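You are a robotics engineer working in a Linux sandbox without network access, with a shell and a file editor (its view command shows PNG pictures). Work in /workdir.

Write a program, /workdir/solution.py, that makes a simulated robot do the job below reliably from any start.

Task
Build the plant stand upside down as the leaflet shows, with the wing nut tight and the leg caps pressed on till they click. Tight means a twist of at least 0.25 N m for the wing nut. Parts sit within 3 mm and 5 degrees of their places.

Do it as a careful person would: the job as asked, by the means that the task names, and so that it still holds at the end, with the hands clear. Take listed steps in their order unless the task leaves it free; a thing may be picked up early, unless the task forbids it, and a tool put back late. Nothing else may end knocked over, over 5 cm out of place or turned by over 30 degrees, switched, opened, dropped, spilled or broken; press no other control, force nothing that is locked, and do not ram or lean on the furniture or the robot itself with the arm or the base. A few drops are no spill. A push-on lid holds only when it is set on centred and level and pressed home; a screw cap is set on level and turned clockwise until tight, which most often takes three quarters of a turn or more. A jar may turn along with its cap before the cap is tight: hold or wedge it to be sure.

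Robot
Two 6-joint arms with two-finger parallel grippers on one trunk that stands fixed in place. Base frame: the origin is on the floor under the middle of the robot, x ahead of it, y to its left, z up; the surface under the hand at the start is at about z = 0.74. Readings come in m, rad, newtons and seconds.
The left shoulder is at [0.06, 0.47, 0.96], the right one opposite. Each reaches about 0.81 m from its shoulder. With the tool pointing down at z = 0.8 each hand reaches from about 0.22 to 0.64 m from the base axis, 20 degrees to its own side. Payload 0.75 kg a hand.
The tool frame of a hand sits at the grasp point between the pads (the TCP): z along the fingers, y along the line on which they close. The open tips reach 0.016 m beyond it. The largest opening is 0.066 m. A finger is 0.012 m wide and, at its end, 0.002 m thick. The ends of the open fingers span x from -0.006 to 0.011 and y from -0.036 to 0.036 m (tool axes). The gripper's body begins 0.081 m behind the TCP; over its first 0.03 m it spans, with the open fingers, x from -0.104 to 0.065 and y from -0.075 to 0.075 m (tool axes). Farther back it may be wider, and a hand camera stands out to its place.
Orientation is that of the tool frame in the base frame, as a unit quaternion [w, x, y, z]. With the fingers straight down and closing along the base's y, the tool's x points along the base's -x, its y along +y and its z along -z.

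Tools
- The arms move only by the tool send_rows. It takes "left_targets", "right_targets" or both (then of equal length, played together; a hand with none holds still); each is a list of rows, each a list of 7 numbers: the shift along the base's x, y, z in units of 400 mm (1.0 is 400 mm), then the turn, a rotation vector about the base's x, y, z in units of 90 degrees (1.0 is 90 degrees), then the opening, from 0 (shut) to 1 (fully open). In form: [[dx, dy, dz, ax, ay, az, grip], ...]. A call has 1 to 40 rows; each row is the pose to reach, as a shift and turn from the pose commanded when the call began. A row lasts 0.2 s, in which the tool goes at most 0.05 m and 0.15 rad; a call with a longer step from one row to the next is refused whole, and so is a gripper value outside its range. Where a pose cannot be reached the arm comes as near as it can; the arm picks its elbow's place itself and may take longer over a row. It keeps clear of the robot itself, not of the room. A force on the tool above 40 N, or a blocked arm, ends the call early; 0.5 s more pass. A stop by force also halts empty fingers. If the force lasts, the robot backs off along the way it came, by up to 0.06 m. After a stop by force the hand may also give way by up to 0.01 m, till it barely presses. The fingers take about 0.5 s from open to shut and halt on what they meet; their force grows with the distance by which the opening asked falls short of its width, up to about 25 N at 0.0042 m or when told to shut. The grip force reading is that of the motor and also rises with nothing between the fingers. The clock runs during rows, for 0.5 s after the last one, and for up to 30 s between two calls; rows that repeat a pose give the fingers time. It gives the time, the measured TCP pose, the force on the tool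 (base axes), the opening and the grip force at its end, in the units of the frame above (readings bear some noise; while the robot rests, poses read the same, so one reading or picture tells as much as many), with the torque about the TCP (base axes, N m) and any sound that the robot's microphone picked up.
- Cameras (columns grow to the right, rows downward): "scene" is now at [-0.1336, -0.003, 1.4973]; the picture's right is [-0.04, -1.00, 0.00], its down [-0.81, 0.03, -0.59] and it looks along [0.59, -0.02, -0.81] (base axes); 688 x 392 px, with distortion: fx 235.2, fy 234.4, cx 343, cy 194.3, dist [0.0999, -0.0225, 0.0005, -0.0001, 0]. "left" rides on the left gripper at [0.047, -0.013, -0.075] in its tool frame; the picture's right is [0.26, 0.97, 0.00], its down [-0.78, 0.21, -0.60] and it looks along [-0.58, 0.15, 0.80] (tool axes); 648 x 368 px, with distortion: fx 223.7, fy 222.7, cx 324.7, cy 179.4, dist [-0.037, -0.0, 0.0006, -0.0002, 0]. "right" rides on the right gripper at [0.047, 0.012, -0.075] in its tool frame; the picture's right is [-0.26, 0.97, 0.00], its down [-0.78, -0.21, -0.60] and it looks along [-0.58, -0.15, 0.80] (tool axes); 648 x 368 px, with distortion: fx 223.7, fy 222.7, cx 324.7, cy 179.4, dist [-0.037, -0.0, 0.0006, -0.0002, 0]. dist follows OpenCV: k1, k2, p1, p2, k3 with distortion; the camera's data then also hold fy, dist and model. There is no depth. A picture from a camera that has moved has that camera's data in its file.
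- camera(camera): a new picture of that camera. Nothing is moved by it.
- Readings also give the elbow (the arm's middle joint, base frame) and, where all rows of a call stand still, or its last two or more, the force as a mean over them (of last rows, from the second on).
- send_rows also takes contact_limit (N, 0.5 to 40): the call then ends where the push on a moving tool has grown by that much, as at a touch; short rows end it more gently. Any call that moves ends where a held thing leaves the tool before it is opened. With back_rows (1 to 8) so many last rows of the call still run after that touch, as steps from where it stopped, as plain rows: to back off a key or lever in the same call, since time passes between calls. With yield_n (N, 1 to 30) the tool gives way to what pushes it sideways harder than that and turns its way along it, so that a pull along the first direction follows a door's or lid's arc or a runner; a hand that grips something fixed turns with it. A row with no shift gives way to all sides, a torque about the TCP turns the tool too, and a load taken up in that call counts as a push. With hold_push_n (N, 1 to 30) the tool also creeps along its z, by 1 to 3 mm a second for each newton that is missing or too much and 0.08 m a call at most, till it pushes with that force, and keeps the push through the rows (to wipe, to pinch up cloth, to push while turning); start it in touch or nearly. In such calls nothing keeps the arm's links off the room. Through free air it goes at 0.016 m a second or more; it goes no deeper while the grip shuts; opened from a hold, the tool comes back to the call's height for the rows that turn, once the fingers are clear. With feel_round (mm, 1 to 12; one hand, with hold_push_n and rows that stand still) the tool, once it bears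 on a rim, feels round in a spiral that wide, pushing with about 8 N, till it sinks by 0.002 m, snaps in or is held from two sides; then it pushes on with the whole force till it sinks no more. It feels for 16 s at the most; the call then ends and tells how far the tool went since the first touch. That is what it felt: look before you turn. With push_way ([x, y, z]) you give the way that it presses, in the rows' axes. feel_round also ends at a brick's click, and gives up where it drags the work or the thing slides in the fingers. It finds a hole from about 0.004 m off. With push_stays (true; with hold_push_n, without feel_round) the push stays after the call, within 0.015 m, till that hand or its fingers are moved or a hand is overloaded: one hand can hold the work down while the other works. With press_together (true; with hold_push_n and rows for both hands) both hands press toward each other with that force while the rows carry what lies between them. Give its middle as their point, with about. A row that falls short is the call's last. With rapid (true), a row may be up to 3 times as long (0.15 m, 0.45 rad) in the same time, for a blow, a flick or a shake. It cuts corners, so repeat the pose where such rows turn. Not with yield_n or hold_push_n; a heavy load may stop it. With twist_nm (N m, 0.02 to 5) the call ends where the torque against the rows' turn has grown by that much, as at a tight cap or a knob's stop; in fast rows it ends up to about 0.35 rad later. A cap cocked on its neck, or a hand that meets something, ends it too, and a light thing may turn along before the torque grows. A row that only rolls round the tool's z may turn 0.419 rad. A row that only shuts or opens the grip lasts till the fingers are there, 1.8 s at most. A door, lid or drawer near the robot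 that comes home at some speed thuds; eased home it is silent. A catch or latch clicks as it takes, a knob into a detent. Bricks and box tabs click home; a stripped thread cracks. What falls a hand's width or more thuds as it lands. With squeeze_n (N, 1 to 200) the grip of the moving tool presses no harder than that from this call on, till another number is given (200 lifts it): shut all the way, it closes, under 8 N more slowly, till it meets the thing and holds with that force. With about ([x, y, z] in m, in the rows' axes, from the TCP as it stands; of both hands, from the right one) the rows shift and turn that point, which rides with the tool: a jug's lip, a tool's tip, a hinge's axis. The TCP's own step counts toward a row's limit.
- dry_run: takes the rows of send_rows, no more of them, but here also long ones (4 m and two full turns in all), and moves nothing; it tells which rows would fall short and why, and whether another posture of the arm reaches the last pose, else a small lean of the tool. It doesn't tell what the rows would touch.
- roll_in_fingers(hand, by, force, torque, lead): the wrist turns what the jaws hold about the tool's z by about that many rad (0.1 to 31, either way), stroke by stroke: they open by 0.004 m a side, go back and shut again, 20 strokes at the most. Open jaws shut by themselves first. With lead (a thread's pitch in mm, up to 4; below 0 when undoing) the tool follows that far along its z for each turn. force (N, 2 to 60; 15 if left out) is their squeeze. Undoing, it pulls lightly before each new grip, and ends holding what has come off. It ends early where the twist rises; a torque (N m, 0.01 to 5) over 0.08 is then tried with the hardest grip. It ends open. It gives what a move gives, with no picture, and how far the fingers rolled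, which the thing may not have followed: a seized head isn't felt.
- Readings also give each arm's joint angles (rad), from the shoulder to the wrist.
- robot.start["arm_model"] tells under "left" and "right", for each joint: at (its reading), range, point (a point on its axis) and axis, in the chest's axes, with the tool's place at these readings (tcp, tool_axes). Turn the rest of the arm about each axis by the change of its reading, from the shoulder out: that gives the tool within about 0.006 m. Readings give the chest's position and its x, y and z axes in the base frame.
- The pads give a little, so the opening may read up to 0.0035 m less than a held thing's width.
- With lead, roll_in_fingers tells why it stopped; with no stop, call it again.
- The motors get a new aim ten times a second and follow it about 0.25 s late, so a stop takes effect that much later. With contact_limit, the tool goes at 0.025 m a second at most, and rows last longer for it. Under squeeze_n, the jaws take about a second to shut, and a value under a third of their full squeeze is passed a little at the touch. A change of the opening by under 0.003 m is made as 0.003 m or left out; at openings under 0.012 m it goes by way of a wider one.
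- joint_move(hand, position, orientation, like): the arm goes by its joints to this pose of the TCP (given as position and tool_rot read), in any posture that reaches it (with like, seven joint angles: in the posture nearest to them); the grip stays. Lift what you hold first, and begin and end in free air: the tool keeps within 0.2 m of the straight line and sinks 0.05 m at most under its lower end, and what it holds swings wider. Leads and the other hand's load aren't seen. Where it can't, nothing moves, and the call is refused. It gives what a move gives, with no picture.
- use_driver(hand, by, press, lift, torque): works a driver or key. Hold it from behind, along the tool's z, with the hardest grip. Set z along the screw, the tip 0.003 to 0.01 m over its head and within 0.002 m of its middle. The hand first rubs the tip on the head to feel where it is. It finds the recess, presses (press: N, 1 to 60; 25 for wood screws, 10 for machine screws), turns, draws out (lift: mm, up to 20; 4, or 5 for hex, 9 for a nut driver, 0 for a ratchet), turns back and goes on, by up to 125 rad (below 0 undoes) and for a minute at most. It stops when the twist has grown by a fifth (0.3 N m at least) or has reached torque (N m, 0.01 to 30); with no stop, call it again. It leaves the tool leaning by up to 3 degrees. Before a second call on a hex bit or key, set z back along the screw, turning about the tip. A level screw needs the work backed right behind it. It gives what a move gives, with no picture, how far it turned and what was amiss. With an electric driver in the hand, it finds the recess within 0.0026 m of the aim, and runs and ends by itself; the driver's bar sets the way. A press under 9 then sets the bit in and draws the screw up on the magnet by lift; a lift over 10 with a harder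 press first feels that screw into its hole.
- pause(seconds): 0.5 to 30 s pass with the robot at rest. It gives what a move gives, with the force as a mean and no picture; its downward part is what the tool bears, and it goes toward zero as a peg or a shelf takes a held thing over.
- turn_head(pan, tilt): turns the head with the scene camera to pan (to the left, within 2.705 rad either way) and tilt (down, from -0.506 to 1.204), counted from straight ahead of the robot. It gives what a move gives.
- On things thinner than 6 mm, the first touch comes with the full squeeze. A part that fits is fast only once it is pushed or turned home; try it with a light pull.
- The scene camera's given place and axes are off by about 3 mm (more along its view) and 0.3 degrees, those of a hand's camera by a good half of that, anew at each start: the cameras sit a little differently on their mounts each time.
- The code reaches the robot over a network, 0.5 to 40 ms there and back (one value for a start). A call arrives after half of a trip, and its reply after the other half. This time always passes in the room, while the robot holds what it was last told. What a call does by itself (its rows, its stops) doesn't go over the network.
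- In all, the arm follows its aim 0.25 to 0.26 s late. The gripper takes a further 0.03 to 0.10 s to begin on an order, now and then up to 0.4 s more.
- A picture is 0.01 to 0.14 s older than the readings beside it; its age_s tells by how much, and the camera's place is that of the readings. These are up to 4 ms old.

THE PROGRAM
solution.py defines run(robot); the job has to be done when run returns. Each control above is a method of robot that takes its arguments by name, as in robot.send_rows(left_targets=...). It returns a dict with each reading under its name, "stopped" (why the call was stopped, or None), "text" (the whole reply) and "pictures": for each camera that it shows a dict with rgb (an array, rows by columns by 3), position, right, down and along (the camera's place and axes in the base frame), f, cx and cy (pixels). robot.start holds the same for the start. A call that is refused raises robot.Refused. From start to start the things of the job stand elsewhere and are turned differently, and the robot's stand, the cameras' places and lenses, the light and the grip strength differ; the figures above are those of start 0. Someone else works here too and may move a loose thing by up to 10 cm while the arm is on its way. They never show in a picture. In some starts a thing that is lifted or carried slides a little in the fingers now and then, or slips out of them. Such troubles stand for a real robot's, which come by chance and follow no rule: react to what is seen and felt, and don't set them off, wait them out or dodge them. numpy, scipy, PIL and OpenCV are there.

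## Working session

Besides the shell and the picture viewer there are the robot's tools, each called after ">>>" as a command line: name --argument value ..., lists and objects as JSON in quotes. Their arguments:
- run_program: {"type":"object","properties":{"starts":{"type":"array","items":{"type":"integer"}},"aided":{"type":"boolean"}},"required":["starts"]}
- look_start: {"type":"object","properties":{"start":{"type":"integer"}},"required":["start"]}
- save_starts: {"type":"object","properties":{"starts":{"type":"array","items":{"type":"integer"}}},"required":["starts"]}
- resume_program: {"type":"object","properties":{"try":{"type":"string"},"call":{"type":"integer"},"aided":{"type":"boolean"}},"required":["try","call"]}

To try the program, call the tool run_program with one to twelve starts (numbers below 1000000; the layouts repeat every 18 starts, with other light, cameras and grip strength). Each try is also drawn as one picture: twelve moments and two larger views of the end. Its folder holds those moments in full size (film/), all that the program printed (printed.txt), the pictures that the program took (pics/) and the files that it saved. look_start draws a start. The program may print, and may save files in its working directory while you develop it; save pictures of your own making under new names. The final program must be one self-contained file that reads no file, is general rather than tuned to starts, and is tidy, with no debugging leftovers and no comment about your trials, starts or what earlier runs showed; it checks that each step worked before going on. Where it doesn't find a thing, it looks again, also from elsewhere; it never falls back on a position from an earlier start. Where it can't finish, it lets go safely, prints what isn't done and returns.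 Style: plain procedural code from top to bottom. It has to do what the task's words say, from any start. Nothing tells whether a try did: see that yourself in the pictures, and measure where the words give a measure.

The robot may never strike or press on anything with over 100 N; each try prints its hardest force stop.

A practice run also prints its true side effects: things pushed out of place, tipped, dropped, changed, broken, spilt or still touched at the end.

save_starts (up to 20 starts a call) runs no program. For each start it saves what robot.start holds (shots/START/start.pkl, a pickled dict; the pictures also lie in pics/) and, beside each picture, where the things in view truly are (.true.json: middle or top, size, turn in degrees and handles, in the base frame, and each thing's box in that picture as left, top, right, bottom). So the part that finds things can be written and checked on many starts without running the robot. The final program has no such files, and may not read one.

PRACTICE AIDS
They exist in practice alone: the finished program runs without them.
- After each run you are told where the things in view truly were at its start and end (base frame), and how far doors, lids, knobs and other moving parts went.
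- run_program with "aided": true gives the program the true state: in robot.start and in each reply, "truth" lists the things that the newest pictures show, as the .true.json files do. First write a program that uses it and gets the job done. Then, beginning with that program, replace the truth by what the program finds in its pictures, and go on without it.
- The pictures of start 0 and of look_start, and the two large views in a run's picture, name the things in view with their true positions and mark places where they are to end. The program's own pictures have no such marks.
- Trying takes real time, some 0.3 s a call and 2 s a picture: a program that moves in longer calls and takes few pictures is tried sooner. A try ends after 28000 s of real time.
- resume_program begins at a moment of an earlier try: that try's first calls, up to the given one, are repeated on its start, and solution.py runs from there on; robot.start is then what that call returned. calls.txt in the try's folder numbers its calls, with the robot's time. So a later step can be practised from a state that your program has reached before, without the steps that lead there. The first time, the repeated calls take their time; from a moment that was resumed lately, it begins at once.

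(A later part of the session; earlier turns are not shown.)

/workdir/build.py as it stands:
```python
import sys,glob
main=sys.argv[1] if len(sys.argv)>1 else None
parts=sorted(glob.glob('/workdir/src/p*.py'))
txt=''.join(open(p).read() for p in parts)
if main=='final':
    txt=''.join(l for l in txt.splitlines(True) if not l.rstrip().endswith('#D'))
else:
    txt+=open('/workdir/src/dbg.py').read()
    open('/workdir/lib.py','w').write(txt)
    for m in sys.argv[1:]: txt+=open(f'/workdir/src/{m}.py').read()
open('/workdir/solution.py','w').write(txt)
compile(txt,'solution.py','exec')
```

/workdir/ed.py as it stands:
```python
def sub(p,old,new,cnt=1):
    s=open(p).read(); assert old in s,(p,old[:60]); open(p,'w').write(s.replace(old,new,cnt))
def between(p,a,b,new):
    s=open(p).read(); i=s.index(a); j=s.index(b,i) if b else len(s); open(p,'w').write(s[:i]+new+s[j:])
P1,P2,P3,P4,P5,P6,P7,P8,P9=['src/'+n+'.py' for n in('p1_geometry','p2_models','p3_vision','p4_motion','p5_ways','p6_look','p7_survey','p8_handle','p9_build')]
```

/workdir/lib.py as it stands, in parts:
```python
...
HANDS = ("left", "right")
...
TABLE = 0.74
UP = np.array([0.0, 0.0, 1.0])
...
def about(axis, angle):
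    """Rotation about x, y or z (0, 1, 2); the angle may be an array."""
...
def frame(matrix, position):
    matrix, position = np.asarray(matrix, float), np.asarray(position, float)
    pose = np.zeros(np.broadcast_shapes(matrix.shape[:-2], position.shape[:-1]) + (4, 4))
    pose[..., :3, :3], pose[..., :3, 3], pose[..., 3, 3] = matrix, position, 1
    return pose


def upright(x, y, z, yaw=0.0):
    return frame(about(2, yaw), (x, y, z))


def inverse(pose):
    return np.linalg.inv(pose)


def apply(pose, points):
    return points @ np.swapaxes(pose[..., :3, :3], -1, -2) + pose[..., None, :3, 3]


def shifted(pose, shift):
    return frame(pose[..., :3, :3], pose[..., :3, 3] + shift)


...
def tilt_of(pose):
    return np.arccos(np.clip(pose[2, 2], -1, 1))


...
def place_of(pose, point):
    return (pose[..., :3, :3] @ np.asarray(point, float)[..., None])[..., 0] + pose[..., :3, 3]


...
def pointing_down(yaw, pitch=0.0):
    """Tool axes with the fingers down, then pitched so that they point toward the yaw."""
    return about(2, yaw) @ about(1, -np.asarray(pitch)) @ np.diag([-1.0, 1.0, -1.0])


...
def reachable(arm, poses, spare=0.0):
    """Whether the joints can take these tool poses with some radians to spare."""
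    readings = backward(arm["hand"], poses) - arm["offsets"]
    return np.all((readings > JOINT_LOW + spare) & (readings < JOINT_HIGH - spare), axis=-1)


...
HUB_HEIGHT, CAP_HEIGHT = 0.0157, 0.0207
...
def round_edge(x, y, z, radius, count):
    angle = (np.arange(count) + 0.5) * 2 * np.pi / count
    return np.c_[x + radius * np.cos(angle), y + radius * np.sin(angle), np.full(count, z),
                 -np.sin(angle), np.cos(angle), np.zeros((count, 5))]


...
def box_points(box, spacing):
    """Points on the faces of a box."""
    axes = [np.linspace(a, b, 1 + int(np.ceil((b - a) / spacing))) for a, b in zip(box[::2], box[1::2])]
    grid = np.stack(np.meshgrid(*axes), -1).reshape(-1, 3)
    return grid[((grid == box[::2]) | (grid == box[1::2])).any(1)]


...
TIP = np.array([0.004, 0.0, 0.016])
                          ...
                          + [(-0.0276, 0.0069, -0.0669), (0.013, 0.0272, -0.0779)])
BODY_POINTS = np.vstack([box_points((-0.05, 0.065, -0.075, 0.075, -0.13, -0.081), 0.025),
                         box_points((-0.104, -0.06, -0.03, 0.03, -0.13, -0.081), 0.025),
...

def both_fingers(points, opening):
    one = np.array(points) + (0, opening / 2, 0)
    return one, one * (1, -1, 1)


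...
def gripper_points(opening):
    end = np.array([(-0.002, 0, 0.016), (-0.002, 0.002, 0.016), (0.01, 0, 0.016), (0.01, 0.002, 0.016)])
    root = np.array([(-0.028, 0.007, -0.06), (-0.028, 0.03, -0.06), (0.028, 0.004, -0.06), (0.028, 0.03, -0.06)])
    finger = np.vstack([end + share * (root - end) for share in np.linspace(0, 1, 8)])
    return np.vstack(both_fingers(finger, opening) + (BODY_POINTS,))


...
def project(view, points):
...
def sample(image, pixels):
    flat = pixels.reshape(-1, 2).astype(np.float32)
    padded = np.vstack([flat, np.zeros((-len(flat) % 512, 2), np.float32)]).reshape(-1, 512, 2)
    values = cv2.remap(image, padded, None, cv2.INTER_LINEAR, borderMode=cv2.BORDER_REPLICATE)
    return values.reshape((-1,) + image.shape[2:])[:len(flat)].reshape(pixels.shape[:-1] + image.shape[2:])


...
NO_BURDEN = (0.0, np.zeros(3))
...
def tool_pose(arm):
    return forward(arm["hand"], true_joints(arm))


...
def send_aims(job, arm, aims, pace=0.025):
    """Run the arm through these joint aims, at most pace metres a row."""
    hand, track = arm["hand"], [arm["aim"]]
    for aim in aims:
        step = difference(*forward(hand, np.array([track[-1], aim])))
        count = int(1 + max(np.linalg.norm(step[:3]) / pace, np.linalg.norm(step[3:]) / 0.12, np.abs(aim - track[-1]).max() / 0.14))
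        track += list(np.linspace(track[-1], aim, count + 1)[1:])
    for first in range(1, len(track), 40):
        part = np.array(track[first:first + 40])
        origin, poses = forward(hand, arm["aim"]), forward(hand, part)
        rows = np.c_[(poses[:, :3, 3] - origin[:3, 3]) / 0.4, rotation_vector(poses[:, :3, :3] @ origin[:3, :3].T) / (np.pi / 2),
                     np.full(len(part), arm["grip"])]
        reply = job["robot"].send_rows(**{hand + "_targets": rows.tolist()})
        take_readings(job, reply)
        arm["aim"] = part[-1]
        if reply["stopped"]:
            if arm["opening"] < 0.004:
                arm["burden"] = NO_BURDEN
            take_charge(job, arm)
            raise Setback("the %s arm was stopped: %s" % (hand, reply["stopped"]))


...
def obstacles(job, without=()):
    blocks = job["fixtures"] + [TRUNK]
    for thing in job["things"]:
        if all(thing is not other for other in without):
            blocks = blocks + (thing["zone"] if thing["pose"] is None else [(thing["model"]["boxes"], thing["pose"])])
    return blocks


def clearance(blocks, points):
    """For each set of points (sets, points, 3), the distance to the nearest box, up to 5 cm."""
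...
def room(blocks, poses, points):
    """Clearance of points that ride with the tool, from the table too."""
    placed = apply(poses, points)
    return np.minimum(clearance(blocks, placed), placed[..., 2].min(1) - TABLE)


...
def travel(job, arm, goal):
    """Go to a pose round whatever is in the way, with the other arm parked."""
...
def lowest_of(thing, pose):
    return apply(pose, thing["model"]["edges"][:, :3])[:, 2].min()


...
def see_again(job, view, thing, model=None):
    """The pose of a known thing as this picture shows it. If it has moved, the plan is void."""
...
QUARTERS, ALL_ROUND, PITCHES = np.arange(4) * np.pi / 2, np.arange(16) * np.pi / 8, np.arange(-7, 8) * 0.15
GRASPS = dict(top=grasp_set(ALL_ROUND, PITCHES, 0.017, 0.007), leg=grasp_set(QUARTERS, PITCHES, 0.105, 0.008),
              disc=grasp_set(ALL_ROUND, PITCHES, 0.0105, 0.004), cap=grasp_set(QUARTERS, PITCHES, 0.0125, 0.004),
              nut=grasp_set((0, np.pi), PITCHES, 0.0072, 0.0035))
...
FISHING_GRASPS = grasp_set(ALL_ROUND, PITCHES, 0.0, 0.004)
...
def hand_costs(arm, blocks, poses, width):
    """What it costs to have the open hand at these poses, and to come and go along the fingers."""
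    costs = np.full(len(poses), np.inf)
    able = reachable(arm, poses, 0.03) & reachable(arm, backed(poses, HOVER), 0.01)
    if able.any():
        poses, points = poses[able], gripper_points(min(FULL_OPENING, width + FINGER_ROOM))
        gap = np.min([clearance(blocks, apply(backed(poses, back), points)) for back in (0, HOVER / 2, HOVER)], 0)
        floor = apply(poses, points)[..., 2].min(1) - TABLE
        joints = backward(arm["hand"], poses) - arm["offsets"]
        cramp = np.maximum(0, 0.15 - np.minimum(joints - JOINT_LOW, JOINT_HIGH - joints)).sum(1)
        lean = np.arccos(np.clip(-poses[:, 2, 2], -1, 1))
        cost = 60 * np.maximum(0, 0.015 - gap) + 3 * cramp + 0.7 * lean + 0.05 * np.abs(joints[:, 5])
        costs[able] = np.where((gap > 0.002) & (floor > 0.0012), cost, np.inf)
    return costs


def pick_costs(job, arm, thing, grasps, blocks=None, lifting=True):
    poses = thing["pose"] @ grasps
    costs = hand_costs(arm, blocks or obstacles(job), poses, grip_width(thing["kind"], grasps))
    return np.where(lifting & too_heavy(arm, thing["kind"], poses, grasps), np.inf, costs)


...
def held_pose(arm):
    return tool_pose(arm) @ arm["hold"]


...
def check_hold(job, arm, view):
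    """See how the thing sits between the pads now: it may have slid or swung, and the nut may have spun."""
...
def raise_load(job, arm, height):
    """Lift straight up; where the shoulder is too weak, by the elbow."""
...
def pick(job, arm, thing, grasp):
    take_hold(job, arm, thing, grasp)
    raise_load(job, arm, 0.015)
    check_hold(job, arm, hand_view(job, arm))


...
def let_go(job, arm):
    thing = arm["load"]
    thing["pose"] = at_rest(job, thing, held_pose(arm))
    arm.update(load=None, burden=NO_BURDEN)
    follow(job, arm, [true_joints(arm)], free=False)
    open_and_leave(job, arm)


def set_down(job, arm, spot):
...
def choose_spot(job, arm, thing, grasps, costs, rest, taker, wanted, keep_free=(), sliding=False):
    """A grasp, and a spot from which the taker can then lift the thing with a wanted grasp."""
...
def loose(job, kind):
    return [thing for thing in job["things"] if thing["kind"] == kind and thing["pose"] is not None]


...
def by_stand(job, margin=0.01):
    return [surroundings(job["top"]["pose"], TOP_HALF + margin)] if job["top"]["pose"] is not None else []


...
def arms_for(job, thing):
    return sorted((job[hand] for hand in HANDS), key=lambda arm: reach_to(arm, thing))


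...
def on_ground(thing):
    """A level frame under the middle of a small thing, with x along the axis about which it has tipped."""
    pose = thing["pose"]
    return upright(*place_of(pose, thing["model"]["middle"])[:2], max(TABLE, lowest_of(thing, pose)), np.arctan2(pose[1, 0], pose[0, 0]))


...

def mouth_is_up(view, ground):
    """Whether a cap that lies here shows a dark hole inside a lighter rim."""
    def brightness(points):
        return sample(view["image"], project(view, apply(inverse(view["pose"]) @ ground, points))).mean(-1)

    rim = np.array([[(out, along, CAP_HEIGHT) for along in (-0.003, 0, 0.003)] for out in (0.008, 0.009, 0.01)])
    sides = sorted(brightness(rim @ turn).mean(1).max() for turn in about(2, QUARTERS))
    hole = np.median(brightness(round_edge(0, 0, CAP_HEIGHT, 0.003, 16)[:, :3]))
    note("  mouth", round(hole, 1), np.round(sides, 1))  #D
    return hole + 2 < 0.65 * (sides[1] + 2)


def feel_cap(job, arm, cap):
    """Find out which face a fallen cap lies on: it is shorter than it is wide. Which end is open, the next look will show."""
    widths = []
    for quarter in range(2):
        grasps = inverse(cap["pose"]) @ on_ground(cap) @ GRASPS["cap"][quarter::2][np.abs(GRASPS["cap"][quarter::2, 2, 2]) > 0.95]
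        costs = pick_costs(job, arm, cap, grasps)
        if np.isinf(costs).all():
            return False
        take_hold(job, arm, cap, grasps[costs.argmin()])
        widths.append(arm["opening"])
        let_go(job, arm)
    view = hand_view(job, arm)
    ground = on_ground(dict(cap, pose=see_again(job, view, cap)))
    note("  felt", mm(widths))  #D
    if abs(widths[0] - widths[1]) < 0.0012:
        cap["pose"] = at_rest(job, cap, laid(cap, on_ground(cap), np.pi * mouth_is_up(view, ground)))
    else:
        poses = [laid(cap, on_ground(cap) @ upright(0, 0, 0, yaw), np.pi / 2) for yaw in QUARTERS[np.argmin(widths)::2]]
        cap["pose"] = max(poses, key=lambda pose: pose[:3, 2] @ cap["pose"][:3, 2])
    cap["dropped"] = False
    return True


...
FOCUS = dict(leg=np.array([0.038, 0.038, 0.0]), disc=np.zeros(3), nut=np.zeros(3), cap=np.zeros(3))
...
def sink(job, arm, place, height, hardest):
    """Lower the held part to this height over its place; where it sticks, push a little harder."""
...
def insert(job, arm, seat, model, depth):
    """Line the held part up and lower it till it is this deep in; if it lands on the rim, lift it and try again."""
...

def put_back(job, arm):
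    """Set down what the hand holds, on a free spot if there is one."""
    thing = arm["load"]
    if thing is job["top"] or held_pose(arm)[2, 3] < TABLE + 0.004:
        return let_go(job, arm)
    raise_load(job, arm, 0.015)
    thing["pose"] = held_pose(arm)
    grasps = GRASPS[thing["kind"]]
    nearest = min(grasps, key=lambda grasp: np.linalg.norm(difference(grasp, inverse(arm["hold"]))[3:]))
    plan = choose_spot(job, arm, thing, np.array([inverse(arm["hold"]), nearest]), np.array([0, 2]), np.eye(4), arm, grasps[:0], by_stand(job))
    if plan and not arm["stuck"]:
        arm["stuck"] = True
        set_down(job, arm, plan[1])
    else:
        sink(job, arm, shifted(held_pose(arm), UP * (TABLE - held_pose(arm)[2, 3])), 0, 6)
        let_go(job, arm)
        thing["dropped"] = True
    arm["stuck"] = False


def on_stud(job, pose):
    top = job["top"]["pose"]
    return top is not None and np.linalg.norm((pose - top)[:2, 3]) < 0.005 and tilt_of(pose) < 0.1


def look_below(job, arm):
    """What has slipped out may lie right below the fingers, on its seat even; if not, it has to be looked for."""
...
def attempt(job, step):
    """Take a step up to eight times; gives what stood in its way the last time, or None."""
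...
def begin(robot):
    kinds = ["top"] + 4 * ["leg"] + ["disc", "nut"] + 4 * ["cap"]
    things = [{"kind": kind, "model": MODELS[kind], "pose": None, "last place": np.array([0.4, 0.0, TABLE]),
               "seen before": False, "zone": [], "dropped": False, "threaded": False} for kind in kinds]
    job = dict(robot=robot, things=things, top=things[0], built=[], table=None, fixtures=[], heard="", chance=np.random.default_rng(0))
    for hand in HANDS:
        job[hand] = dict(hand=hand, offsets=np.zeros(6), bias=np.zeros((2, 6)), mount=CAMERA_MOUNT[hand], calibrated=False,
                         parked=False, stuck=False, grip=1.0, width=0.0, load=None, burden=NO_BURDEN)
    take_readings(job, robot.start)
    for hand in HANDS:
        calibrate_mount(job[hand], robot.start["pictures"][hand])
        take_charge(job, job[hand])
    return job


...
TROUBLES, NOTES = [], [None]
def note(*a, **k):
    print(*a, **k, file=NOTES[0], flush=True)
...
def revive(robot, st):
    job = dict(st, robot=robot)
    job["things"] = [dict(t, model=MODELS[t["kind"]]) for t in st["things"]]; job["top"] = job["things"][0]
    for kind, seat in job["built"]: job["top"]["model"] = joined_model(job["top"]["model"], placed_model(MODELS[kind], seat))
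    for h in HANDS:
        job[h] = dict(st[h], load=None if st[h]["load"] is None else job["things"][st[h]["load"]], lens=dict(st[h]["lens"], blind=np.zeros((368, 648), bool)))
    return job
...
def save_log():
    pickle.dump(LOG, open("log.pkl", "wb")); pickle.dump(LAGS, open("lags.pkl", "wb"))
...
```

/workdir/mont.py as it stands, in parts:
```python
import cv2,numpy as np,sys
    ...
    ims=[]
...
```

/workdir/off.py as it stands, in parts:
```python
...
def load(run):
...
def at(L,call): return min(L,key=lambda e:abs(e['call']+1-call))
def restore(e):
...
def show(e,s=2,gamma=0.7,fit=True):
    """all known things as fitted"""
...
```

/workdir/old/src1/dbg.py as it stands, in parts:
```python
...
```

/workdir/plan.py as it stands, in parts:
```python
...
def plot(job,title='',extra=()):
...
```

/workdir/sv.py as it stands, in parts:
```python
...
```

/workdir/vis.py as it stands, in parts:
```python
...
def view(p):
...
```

```bash
cd /workdir; cat > v/e3.py <<'E'
import sys; sys.path.insert(0,'.')
from ed import *
between(P8,'def mouth_is_up(','def feel_cap(','''def mouth_is_up(view, cap, pose):
    """Whether a cap that is seen at this pose shows a dark hole inside a lighter rim."""
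    lid = frame(on_ground(cap)[:3, :3], place_of(pose, cap["model"]["middle"]) + UP * CAP_HEIGHT / 2)

    def brightness(points):
        return sample(view["image"], project(view, apply(inverse(view["pose"]) @ lid, points))).mean(-1)

    rim = np.array([[(out, along, 0) for along in (-0.003, 0, 0.003)] for out in (0.008, 0.009, 0.01)])
    sides = sorted(brightness(rim @ turn).mean(1).max() for turn in about(2, QUARTERS))
    hole = np.median(brightness(round_edge(0, 0, 0, 0.003, 16)[:, :3]))
    note("  mouth", round(hole, 1), np.round(sides, 1))  #D
    return hole + 2 < 0.65 * (sides[1] + 2)


''')
sub(P8,'''    ground = on_ground(dict(cap, pose=see_again(job, view, cap)))
''','''    seen = see_again(job, view, cap)
''')
sub(P8,'mouth_is_up(view, ground)))','mouth_is_up(view, cap, seen)))')
between(P9,'def put_back(job, arm):','def on_stud(','''def put_back(job, arm):
    """Set down what the hand holds, on a free spot if there is one. A cap may have been the wrong way up."""
    thing = arm["load"]
    thing["dropped"] |= thing["kind"] == "cap"
    if thing is job["top"] or lowest_of(thing, held_pose(arm)) < TABLE + 0.004:
        return let_go(job, arm)
    raise_load(job, arm, 0.015)
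    thing["pose"] = held_pose(arm)
    rest = np.eye(4) if tilt_of(thing["pose"]) < 0.8 else shifted(thing["pose"], -UP * lowest_of(thing, thing["pose"]))
    grasps = np.array([inverse(arm["hold"]), arm["grasp"]])
    plan = choose_spot(job, arm, thing, grasps, np.array([0, 2]), rest, arm, grasps[:0], by_stand(job))
    if plan and not arm["stuck"]:
        arm["stuck"] = True
        set_down(job, arm, plan[1])
    else:
        sink(job, arm, shifted(thing["pose"], UP * (TABLE - lowest_of(thing, thing["pose"]))), 0, 6)
        let_go(job, arm)
        thing["dropped"] = True
    arm["stuck"] = False


''')
E
python v/e3.py; cat > src/xdrop.py <<'E'

def drop(job, kind, where, height, tilt):
    thing = min(loose(job, kind), key=lambda t: np.linalg.norm(t["pose"][:2, 3] - where))
    arm = arms_for(job, thing)[0]
    costs = pick_costs(job, arm, thing, GRASPS[kind])
    pick(job, arm, thing, GRASPS[kind][costs.argmin()])
    rng = job["chance"]
    for k in range(3000):
        goal = frame(pointing_down(rng.uniform(-3.14, 3.14), rng.uniform(0.7, 1) * tilt * rng.choice([-1, 1])), (*where, TABLE + height))
        if reachable(arm, goal, 0.1) and room(obstacles(job, [thing]), goal[None], gripper_points(0.05))[0] > 0.012:
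            break
    else:
        note("no drop pose"); goal = tool_pose(arm)
    travel(job, arm, goal)
    note("DROP", kind, where, height)
    look_below(job, arm)


def run(robot):
    NOTES[0] = open("notes.txt", "w")
    name, st = pickle.load(open(STATE, "rb"))
    job = revive(robot, st)
    try:
        for k, (drops, step) in enumerate(PLAN):
            for d in drops:
                try:
                    drop(job, *d)
                except Setback as e:
                    note("DROP FAILED", e)
            trouble = attempt(job, step)
            if trouble:
                print("Stopped", trouble); break
        else:
            print("built")
        attempt(job, withdraw)
    finally:
        save_log(); print(len(TROUBLES), "setbacks")
E
for s in 82 72; do grep -E "^==|== fit" runs/022_start$s/notes.txt | tail -9 | sed 's/.*== //' | tr '\n' ';'; echo; ls runs/022_start$s | grep state | tr '\n' ' '; echo; done; head -5 runs/022_start82/calls.txt; tail -2 runs/022_start82/calls.txt; python - <<'E'
import pickle
for s,c in ((82,None),(72,None)):
    import glob
    for f in sorted(glob.glob(f'/workdir/runs/022_start{s}/state_*.pkl')):
        n,st=pickle.load(open(f,'rb'))
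        if n=='fit_nut':
            print(f,[(t['kind'],t['pose'][:2,3].round(2).tolist()) for t in st['things']]); break
E
```

```text
fit_leg call 287 t 19;fit_leg call 329 t 20;fit_disc call 377 t 25;fit_nut call 417 t 28;fit_cap call 543 t 33;fit_cap call 579 t 33;fit_cap call 605 t 34;fit_cap call 632 t 35;withdraw call 713 t 37;
state_0003.pkl state_0048.pkl state_0101.pkl state_0198.pkl state_0226.pkl state_0287.pkl state_0329.pkl state_0377.pkl state_0417.pkl state_0543.pkl state_0579.pkl state_0605.pkl state_0632.pkl state_0713.pkl 
fit_cap call 593 t 39;fit_cap call 651 t 44;fit_cap call 654 t 44;fit_cap call 668 t 48;fit_cap call 668 t 49;fit_cap call 668 t 49;fit_cap call 668 t 49;fit_cap call 668 t 49;withdraw call 668 t 50;
state_0003.pkl state_0071.pkl state_0111.pkl state_0193.pkl state_0236.pkl state_0260.pkl state_0294.pkl state_0322.pkl state_0360.pkl state_0488.pkl state_0523.pkl state_0561.pkl state_0593.pkl state_0651.pkl state_0654.pkl state_0668.pkl 
1 0.8 s joint_move
2 1.5 s joint_move
3 2.7 s turn_head
4 8.0 s send_rows
5 13.2 s send_rows
713 1330.8 s camera
714 1337.3 s send_rows
/workdir/runs/022_start82/state_0417.pkl [('top', [0.39, 0.04]), ('nut', [0.55, 0.26]), ('cap', [0.4, 0.4]), ('cap', [0.46, 0.23]), ('cap', [0.37, -0.44]), ('cap', [0.51, -0.48])]
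/workdir/runs/022_start72/state_0360.pkl [('top', [0.36, -0.01]), ('nut', [0.51, 0.38]), ('cap', [0.4, 0.37]), ('cap', [0.3, -0.37]), ('cap', [0.32, 0.2]), ('cap', [0.64, -0.36])]
```

```bash
cd /workdir; python build.py xrun; cat > v/o.py <<'E'
import sys; sys.path.insert(0,'.')
from off import *
import lib, collections
lib.note=lambda *a,**k: None
R=collections.defaultdict(list)
for s in (72,75,76,77,81):
    L=load(f'022_start{s}'); hold=None
    for i,e in enumerate(L):
        a=e['arm']
        if a and a['load'] and a['load']['kind']!='top':
            job,arm,v=restore(e); k=arm['load']['kind']
            if hold is None: pinch=place_of(inverse(arm['hold']),TIP) if k=='leg' else arm['load']['model']['middle']
            arm['pinch']=pinch
            if hold is not None and k!='nut': arm['hold']=hold
            res=[]
            lib.note=lambda *a,**kw: res.append(a); lib.VERBOSE=True
            try: good=check_hold(job,arm,v)
            except Setback: good=False
            hold=arm['hold']
            nxt=L[i+1]['arm']
            foc=FOCUS[k]
            d=(place_of(hold,foc)-place_of(nxt['hold'],foc))*1000 if nxt and nxt['load'] else np.zeros(3)
            R[k].append((res[-1][3],place_of(hold,pinch)[1]*1000,np.linalg.norm(d[:2]),good))
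            if not good or np.linalg.norm(d[:2])>1 or res[-1][3]<0.7: print(s,e['call'],k,res[-1][2:4],d.round(1),good)
        elif a: hold=None
for k,v in R.items():
    v=np.array(v,float); print(k,len(v)); print(np.percentile(v[:,:3],[0,10,50,90,100],axis=0).T.round(2))
E
python v/o.py
```

```text
72 602 cap (49, np.float64(0.98)) [ 0.1 -2.6 -0. ] True
72 607 cap (47, np.float64(0.94)) [ 0.1 -4.4 -0. ] True
72 612 cap (47, np.float64(0.96)) [ 0.1 -5.   0.1] True
72 617 cap (47, np.float64(0.96)) [ 0.2 -5.1 -0.2] True
72 620 cap (46, np.float64(0.92)) [-0.  -5.2  0.2] True
72 626 cap (49, np.float64(0.98)) [-0.1 -5.3  0.3] True
72 627 cap (49, np.float64(0.98)) [-0.1 -5.3  0.3] True
72 631 cap (47, np.float64(0.96)) [ 0.2 -5.5 -0.2] True
72 633 cap (46, np.float64(0.94)) [ 0.2 -5.6 -0.2] True
72 639 cap (45, np.float64(0.9)) [-0.  -5.2  0.2] True
72 640 cap (46, np.float64(0.92)) [-0.  -5.2  0.1] True
72 645 cap (47, np.float64(0.94)) [-0.1 -5.4  0.3] True
77 264 leg (109, np.float64(0.95)) [15.2 -1.9  2.4] True
77 356 leg (39, np.float64(0.85)) [-11.   -2.3   8.6] True
77 514 nut (29, np.float64(0.85)) [0. 0. 0.] False
81 603 cap (37, np.float64(0.77)) [ 0.9  0.4 -2. ] True
81 604 cap (36, np.float64(0.77)) [ 0.9  0.5 -1.9] True
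81 643 cap (34, np.float64(0.69)) [-0.   0.1  0. ] True
leg 128
[[ 0.71  0.82  0.91  0.97  1.  ]
 [-1.01 -0.42  0.04  0.46  0.64]
 [ 0.    0.    0.03  0.46 15.3 ]]
cap 200
[[ 0.69  0.78  0.94  0.98  1.  ]
 [-0.34 -0.21 -0.02  0.18  0.4 ]
 [ 0.    0.    0.04  0.22  5.56]]
disc 24
[[ 0.79  0.82  0.86  0.9   0.9 ]
 [-0.12 -0.06  0.1   0.2   0.21]
 [ 0.    0.    0.    0.01  0.04]]
nut 18
[[ 0.73  0.76  0.84  0.88  0.9 ]
 [-0.3  -0.25 -0.13  0.04  0.07]
 [ 0.    0.    0.04  0.15  0.27]]
```

```bash
cd /workdir; (python fake.py 18 19 20 21 22 23 24 25 26 > v/f1.txt 2>&1 &) ; python fake.py 27 28 29 30 31 32 33 34 35 > v/f2.txt 2>&1; sleep 20; cat v/f1.txt v/f2.txt | grep -E "^#|FAILED|time|Error|line|HEAVY|missing" | tr '\n' ' '; echo; grep -A14 "# 25" v/f1.txt;  grep -A10 "# 24" v/f1.txt
```

```text
# 18 time 18 calls 222 # 19 time 13 calls 265 # 20 time 8 calls 240 # 21 time 14 calls 243 # 22 time 16 calls 230 # 23 time 10 calls 232 # 24 time 8 calls 190 # 25 missing cap time 8 calls 237 # 26 time 10 calls 220 # 27 time 8 calls 238 # 28 time 14 calls 243 # 29 time 15 calls 205 # 30 time 10 calls 231 # 31 time 9 calls 220 # 32 time 9 calls 229 # 33 time 19 calls 222 # 34 time 8 calls 207 # 35 time 11 calls 248 
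# 25
missing cap
site [0.36 0.  ] 8 0.545 now 0.659 []
 relocate right cap to [0.318 0.042 0.76 ]
 relocate right cap to [0.402 0.042 0.76 ]
 relocate left cap to [0.344 0.232 0.74 ]
 relocate left cap to [0.4   0.232 0.74 ]
 bring left leg cost 1.62 torque 8.4 r 0.542
 bring left leg cost 1.58 torque 7.0 r 0.427
 bring right leg cost 1.58 torque 8.5 r 0.546
 relocate right leg to [ 0.51  -0.333  0.74 ]
 bring right leg cost 0.77 torque 6.7 r 0.427
 bring left disc cost 0.4 torque 5.9 r 0.561
 bring left nut cost 0.61 torque 5.6 r 0.557
 bring left cap cost 0.07 torque 5.4 r 0.547
# 24
 relocate right cap to [0.332 0.024 0.76 ]
 relocate left cap to [0.456 0.344 0.74 ]
 relocate left cap to [0.316 0.372 0.74 ]
site [0.36 0.  ] 2 0.545 now 0.572 []
 bring left leg cost 1.88 torque 8.7 r 0.547
 bring left leg cost 0.85 torque 6.7 r 0.427
 bring right leg cost 1.61 torque 8.5 r 0.546
 bring right leg cost 0.72 torque 6.7 r 0.427
 bring left disc cost 0.4 torque 5.9 r 0.56
 bring left nut cost 0.61 torque 5.6 r 0.557
```

```bash
cd /workdir; cat > v/o.py <<'E'
import sys; sys.path.insert(0,'.')
from lib import *
import lib
from plan import plot
name,st=pickle.load(open('runs/022_start72/state_0523.pkl','rb'))
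job=revive(None,st)
caps=loose(job,'cap'); cap=caps[0]; job['things']=[job['top'],cap]
top=job['top']['pose']; rng=np.random.default_rng(1)
im=plot(job); S=560; out=[]
big=cv2.resize(im,None,fx=3,fy=3)
for k in range(1500):
    p=np.r_[rng.uniform(-0.13,0.17),rng.uniform(-0.18,0.18),0]
    on=np.abs(p[:2]).max()<0.118
    z=0.002 if on else -0.02
    if on and np.hypot(*p[:2])<0.05: z=0.005
    cap['pose']=top@upright(p[0],p[1],z,rng.uniform(0,1.57))
    if clearance([(job['top']['model']['boxes'],top)],apply(cap['pose'],box_points(cap['model']['boxes'][0],0.004))[None])[0]<-0.0005: continue
    grasps=inverse(cap['pose'])@shifted(FISHING_GRASPS,place_of(cap['pose'],cap['model']['middle']))
    ok=any(np.isfinite(pick_costs(job,job[h],cap,grasps)).any() for h in HANDS)
    q=cap['pose'][:3,3]; cv2.circle(big,(int((0.72-q[1])*S*3),int((0.85-q[0])*S*3)),4,(0,180,0) if ok else (0,0,255),-1); out.append(ok)
print(np.mean(out),len(out)); cv2.imwrite('v/a.png',big[450:1150,800:1650])
E
time python v/o.py
```

```text
0.933806146572104 846
real	2m15.367s
user	2m13.434s
sys	0m0.106s
```

View /workdir/v/a.png

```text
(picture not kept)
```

```bash
cd /workdir; ls runs | tail -3; cat > src/xplan.py <<'E'

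STATE = "/workdir/runs/022_start82/state_0543.pkl"
PLAN = [([("cap", (0.42, 0.3), 0.13, 0.7), ("cap", (0.33, 0.21), 0.15, 0.7)], fit_cap), ([], fit_cap),
        ([("cap", (0.42, -0.3), 0.13, 0.7), ("cap", (0.40, -0.03), 0.15, 0.5)], fit_cap), ([], fit_cap)]
E
python build.py xdrop xplan; grep -c "" solution.py; python - <<'E'
import pickle
n,st=pickle.load(open('/workdir/runs/022_start82/state_0543.pkl','rb')); print(n,st['calls'],[(t['kind'],t['pose'][:2,3].round(2).tolist()) for t in st['things']])
E
```

```text
022_start82
022_start83
022_start84
2403
fit_cap 543 [('top', [0.39, 0.04]), ('cap', [0.4, 0.4]), ('cap', [0.46, 0.23]), ('cap', [0.37, -0.44]), ('cap', [0.51, -0.48])]
```

>>> resume_program --try "022_start82" --call 543 --aided true

```text
start 82: the program ran to its end; ended at 1205 s after 61 calls; force stops 8, the hardest at 65 N; side effects: none; picture: runs/023_start82/film.png
truly, at the start (base frame, m): oak top middle [0.474, -0.06, 0.764], turned 77.0 degrees; short gold leg middle [0.39, 0.202, 0.8], turned -91.0 degrees; short gold leg middle [0.43, -0.307, 0.8], turned 21.0 degrees; short gold leg middle [0.689, -0.444, 0.8], turned -111.0 degrees; short gold leg middle [0.688, 0.243, 0.8], turned -127.0 degrees; clamp disc middle [0.518, 0.369, 0.748], turned -136.0 degrees; leg cap middle [0.559, -0.284, 0.75], turned 70.0 degrees; leg cap middle [0.504, -0.483, 0.75], turned 176.0 degrees; leg cap middle [0.619, -0.248, 0.75], turned 94.0 degrees; leg cap middle [0.369, -0.44, 0.75], turned -63.0 degrees; wing nut middle [0.545, 0.256, 0.753], turned -111.0 degrees
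truly, at the end (base frame, m): oak top middle [0.392, 0.035, 0.764], turned 78.0 degrees; short gold leg middle [0.46, 0.078, 0.82], turned 168.0 degrees; short gold leg middle [0.435, -0.033, 0.82], turned 78.0 degrees; short gold leg middle [0.324, -0.009, 0.82], turned -12.0 degrees; short gold leg middle [0.349, 0.102, 0.82], turned -102.0 degrees; clamp disc middle [0.392, 0.034, 0.771], turned 166.0 degrees; leg cap middle [0.403, 0.285, 0.75], turned -138.0 degrees; leg cap middle [0.504, -0.483, 0.75], turned 176.0 degrees; leg cap middle [0.34, 0.192, 0.75], turned 115.0 degrees; leg cap middle [0.369, -0.44, 0.75], turned -63.0 degrees; wing nut middle [0.392, 0.035, 0.791], turned 159.0 degrees; stop pin middle [0.37, 0.89, 0.77], turned -90.0 degrees; stop pin middle [0.42, 0.89, 0.77], turned -90.0 degrees; stop pin middle [0.47, 0.89, 0.77], turned -90.0 degrees; stop pin middle [0.37, 0.94, 0.77], turned -90.0 degrees; pin holder middle [0.42, 0.915, 0.751], turned -90.0 degrees
Stopped the left arm was stopped: stopped in row 7 (left hand): the force on the tool passed its limit at 48 N (the readings are from after the stop); the commanded pose is now the measured one
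8 setbacks
```

```bash
cd /workdir; cut -c1-200 runs/023_start82/notes.txt | grep -v ^TEXT | head -50; cat > v/m.py <<'E'
"""montage: python v/m.py RUN call call ...  (or a-b range)"""
import sys; sys.path.insert(0,'.')
from off import *
L=load(sys.argv[1]); C=[]
for a in sys.argv[2:]:
    if '-' in a: lo,hi=map(int,a.split('-')); C+=[e for e in L if lo<=e['call']+1<=hi]
    else: C.append(at(L,int(a)))
print([e['call']+1 for e in C]); C=C[:8]
ims=[cv2.resize(show(e,1,0.6),(648,368)) for e in C]
if len(ims)%2: ims.append(ims[0]*0)
cv2.imwrite('v/a.png',np.vstack([np.hstack(ims[k:k+2]) for k in range(0,len(ims),2)]))
E
python v/m.py 023_start82 560-604
```

```text
 took left cap [0.456 0.232 0.74 ] lean 0.0 op 0.0221 [ 0.2  0.4 -2.1] call 548
DROP cap (0.42, 0.3) 0.13
  below 81 0.87 [  -0.7  -57.2  -95.5 -109.2   -7.5    7.6]
 took left cap [0.399 0.401 0.74 ] lean 0.0 op 0.0221 [-0.5 -0.4 -0.1] call 561
DROP cap (0.33, 0.21) 0.15
  below 45 0.45 [ -1.2   0.7 -14.6  39.9  -8.  -50.3]
== fit_cap call 567 t 2
  found cap [0.402 0.285 0.74 ] -48 tilt 0.0 94 0.96
  found cap [0.339 0.194 0.74 ] 25 tilt 0.0 85 0.98
 relocate left cap to [0.344 0.316 0.74 ]
SETBACK the left arm was stopped: stopped in row 7 (left hand): the force on the tool passed its limit at 48 N (the readings are from after the stop); the commanded pose is now the measured one call 5
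== fit_cap call 575 t 4
 relocate left cap to [0.344 0.316 0.74 ]
SETBACK the left arm was stopped: stopped in row 7 (left hand): the force on the tool passed its limit at 54 N (the readings are from after the stop); the commanded pose is now the measured one call 5
== fit_cap call 579 t 5
 relocate left cap to [0.344 0.316 0.74 ]
SETBACK the left arm was stopped: stopped in row 7 (left hand): the force on the tool passed its limit at 52 N (the readings are from after the stop); the commanded pose is now the measured one call 5
== fit_cap call 583 t 6
 relocate left cap to [0.344 0.316 0.74 ]
SETBACK the left arm was stopped: stopped in row 7 (left hand): the force on the tool passed its limit at 53 N (the readings are from after the stop); the commanded pose is now the measured one call 5
== fit_cap call 587 t 6
 relocate left cap to [0.344 0.316 0.74 ]
tight way left -0.06
SETBACK the left arm was stopped: stopped in row 6 (left hand): the force on the tool passed its limit at 65 N (the readings are from after the stop); the commanded pose is now the measured one call 5
== fit_cap call 591 t 13
 relocate left cap to [0.344 0.316 0.74 ]
SETBACK the left arm was stopped: stopped in row 7 (left hand): the force on the tool passed its limit at 48 N (the readings are from after the stop); the commanded pose is now the measured one call 5
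== fit_cap call 595 t 14
 relocate left cap to [0.344 0.316 0.74 ]
SETBACK the left arm was stopped: stopped in row 7 (left hand): the force on the tool passed its limit at 54 N (the readings are from after the stop); the commanded pose is now the measured one call 5
== fit_cap call 599 t 14
 relocate left cap to [0.344 0.316 0.74 ]
SETBACK the left arm was stopped: stopped in row 7 (left hand): the force on the tool passed its limit at 48 N (the readings are from after the stop); the commanded pose is now the measured one call 6
== withdraw call 603 t 15
tight way left -0.18
[563, 567, 569, 571, 573, 577, 581, 585, 589, 593, 597, 601]
```

```bash
cd /workdir; python v/m.py 023_start82 567 569 571 573 577 581; python - <<'E'
import sys; sys.path.insert(0,'/workdir')
from off import *
L=load('023_start82')
for c in (573,577):
    job,arm,v=restore(at(L,c)); print(tool_pose(arm).round(3), arm['opening'],arm['joints'])
E
sed -n '571,579p' runs/023_start82/calls.txt; tail -12 runs/023_start82/calls.txt | head -4
```

```text
[567, 569, 571, 573, 577, 581]
[[-0.003  1.     0.001  0.338]
 [ 1.     0.003 -0.001  0.191]
 [-0.001  0.001 -1.     0.808]
 [ 0.     0.     0.     1.   ]] 0.0451 [-0.7953  0.4158  1.9046  0.0103  0.8191  0.806 ]
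[[ 0.002  1.     0.001  0.342]
 [ 1.    -0.002 -0.003  0.191]
 [-0.003  0.001 -1.     0.807]
 [ 0.     0.     0.     1.   ]] 0.0451 [-0.7876  0.4214  1.8956  0.0088  0.8202  0.82  ]
571 1134.0 s camera
572 1141.2 s send_rows
573 1141.2 s camera
574 1143.0 s send_rows
575 1143.8 s joint_move
576 1146.6 s send_rows
577 1146.7 s camera
578 1148.5 s send_rows
579 1149.2 s joint_move
593 1179.5 s camera
594 1181.6 s send_rows
595 1182.3 s joint_move
596 1185.4 s send_rows
```

View /workdir/v/a.png

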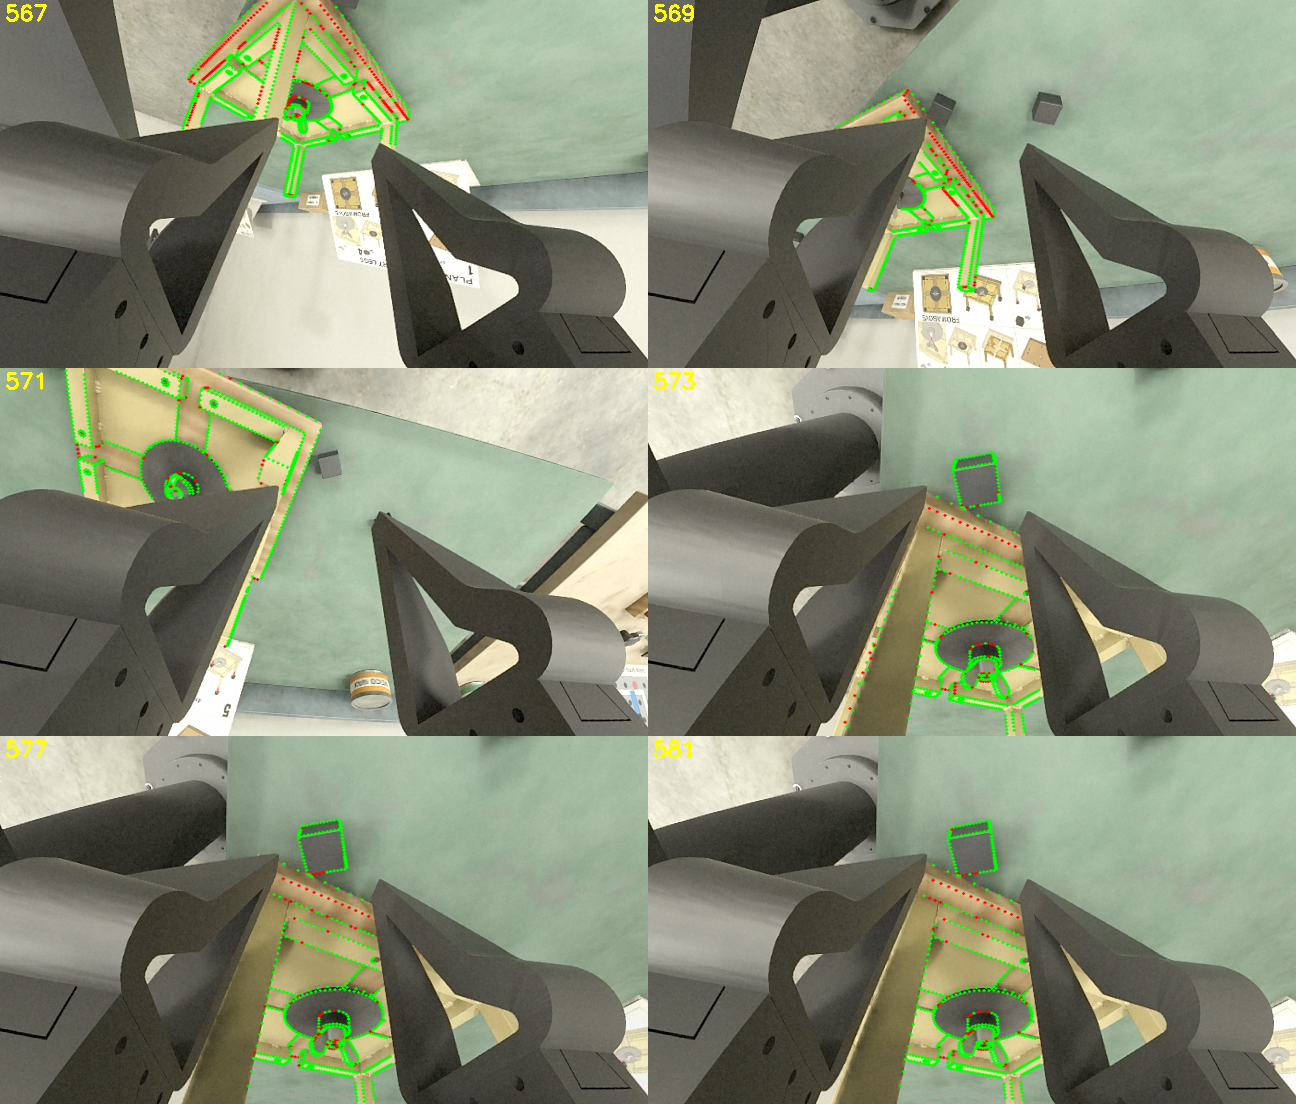

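```bash
cd /workdir; cat > v/e4.py <<'E'
import sys; sys.path.insert(0,'.')
from ed import *
sub(P2,'''    """Points on the faces of a box."""
    axes = [np.linspace(a, b, 1 + int(np.ceil((b - a) / spacing))) for a, b in zip(box[::2], box[1::2])]
''','''    """Points on the faces of a box."""
    axes = [np.linspace(a, b, 1 + int(np.ceil((b - a) / step))) for a, b, step in zip(box[::2], box[1::2], spacing * np.ones(3))]
''')
between(P2,'BODY_POINTS =','def both_fingers','''BODY_POINTS = np.vstack([box_points((-0.05, 0.065, -0.075, 0.075, -0.13, -0.081), (0.013, 0.013, 0.025)),
                         box_points((-0.104, -0.06, -0.03, 0.03, -0.13, -0.081), (0.013, 0.013, 0.025)),
                         box_points((-0.035, 0.035, -0.035, 0.035, -0.23, -0.16), 0.035)])
BODY_POINTS = BODY_POINTS[(BODY_POINTS[:, 2] > -0.129) | (np.abs(BODY_POINTS[:, :2]).max(1) > 0.07) | (BODY_POINTS[:, 2] < -0.15)]


''')
sub(P2,'''    finger = np.vstack([end + share * (root - end) for share in np.linspace(0, 1, 8)])
''','''    finger = np.vstack([end + share * (root - end) for share in np.linspace(0, 1, 8)])
    finger = np.vstack([finger] + [finger[13::4] + share * (finger[15::4] - finger[13::4]) for share in (0.25, 0.5, 0.75)])
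''')
sub(P4,'''            if arm["opening"] < 0.004:
                arm["burden"] = NO_BURDEN
''','''            if arm["opening"] < 0.004:
                arm["burden"] = NO_BURDEN
            else:
                arm["bumps"].append(tool_pose(arm))
''')
sub(P8,'''        costs[able] = np.where(''','''        for bump in arm["bumps"]:
            cost += 3 * (np.linalg.norm(poses[:, :3] - bump[:3], axis=1) @ (0.08, 0.08, 0.08, 1) < 0.07)
        costs[able] = np.where(''')
sub(P9,'''parked=False, stuck=False,''','''parked=False, stuck=False, bumps=[],''')
sub('src/dbg.py','''job[h] = dict(st[h], load=''','''job[h] = dict({"bumps": []}, **st[h]); job[h].update(load=''')
E
python v/e4.py; python build.py xdrop xplan; python -c "
from lib import *; print(len(BODY_POINTS), len(gripper_points(.04)))"; sed -i 's/range(1500)/range(900)/' v/o.py; time python v/o.py
```

```text
290 384
0.9151873767258383 507
real	2m20.496s
user	2m19.446s
sys	0m0.088s
```

View /workdir/v/a.png

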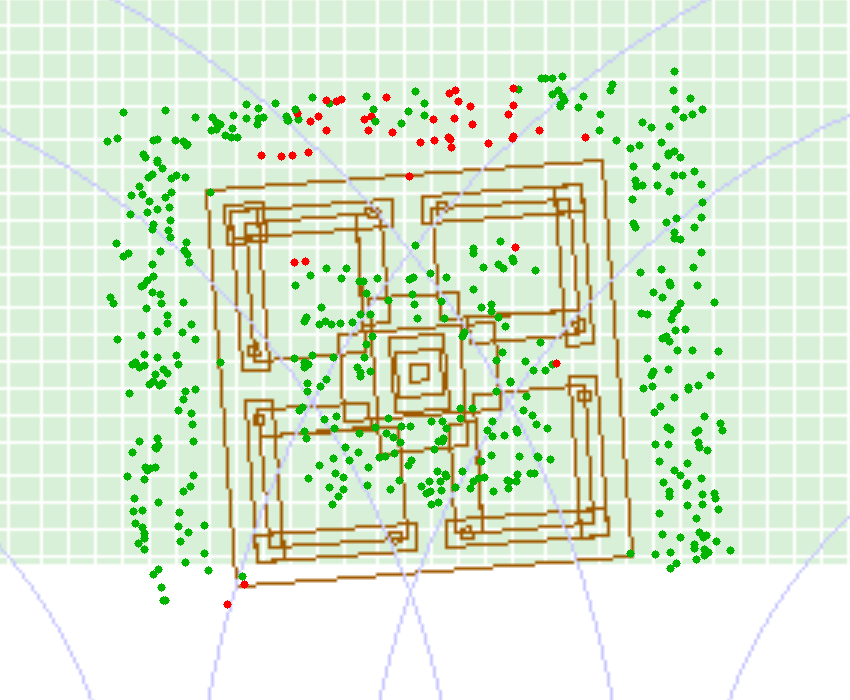

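```bash
cd /workdir; sed -i '/^BODY_POINTS = BODY_POINTS/d' src/p2_models.py; python build.py xdrop xplan
```

```text
(no output)
```

>>> resume_program --try "022_start82" --call 543 --aided true

```text
start 82: the program ran to its end; ended at 1864 s after 440 calls; force stops 0; side effects: none; picture: runs/024_start82/film.png
truly, at the start (base frame, m): oak top middle [0.474, -0.06, 0.764], turned 77.0 degrees; short gold leg middle [0.39, 0.202, 0.8], turned -91.0 degrees; short gold leg middle [0.43, -0.307, 0.8], turned 21.0 degrees; short gold leg middle [0.689, -0.444, 0.8], turned -111.0 degrees; short gold leg middle [0.688, 0.243, 0.8], turned -127.0 degrees; clamp disc middle [0.518, 0.369, 0.748], turned -136.0 degrees; leg cap middle [0.559, -0.284, 0.75], turned 70.0 degrees; leg cap middle [0.504, -0.483, 0.75], turned 176.0 degrees; leg cap middle [0.619, -0.248, 0.75], turned 94.0 degrees; leg cap middle [0.369, -0.44, 0.75], turned -63.0 degrees; wing nut middle [0.545, 0.256, 0.753], turned -111.0 degrees
truly, at the end (base frame, m): 
Stopped the right arm fell short of its goal
9 setbacks
```

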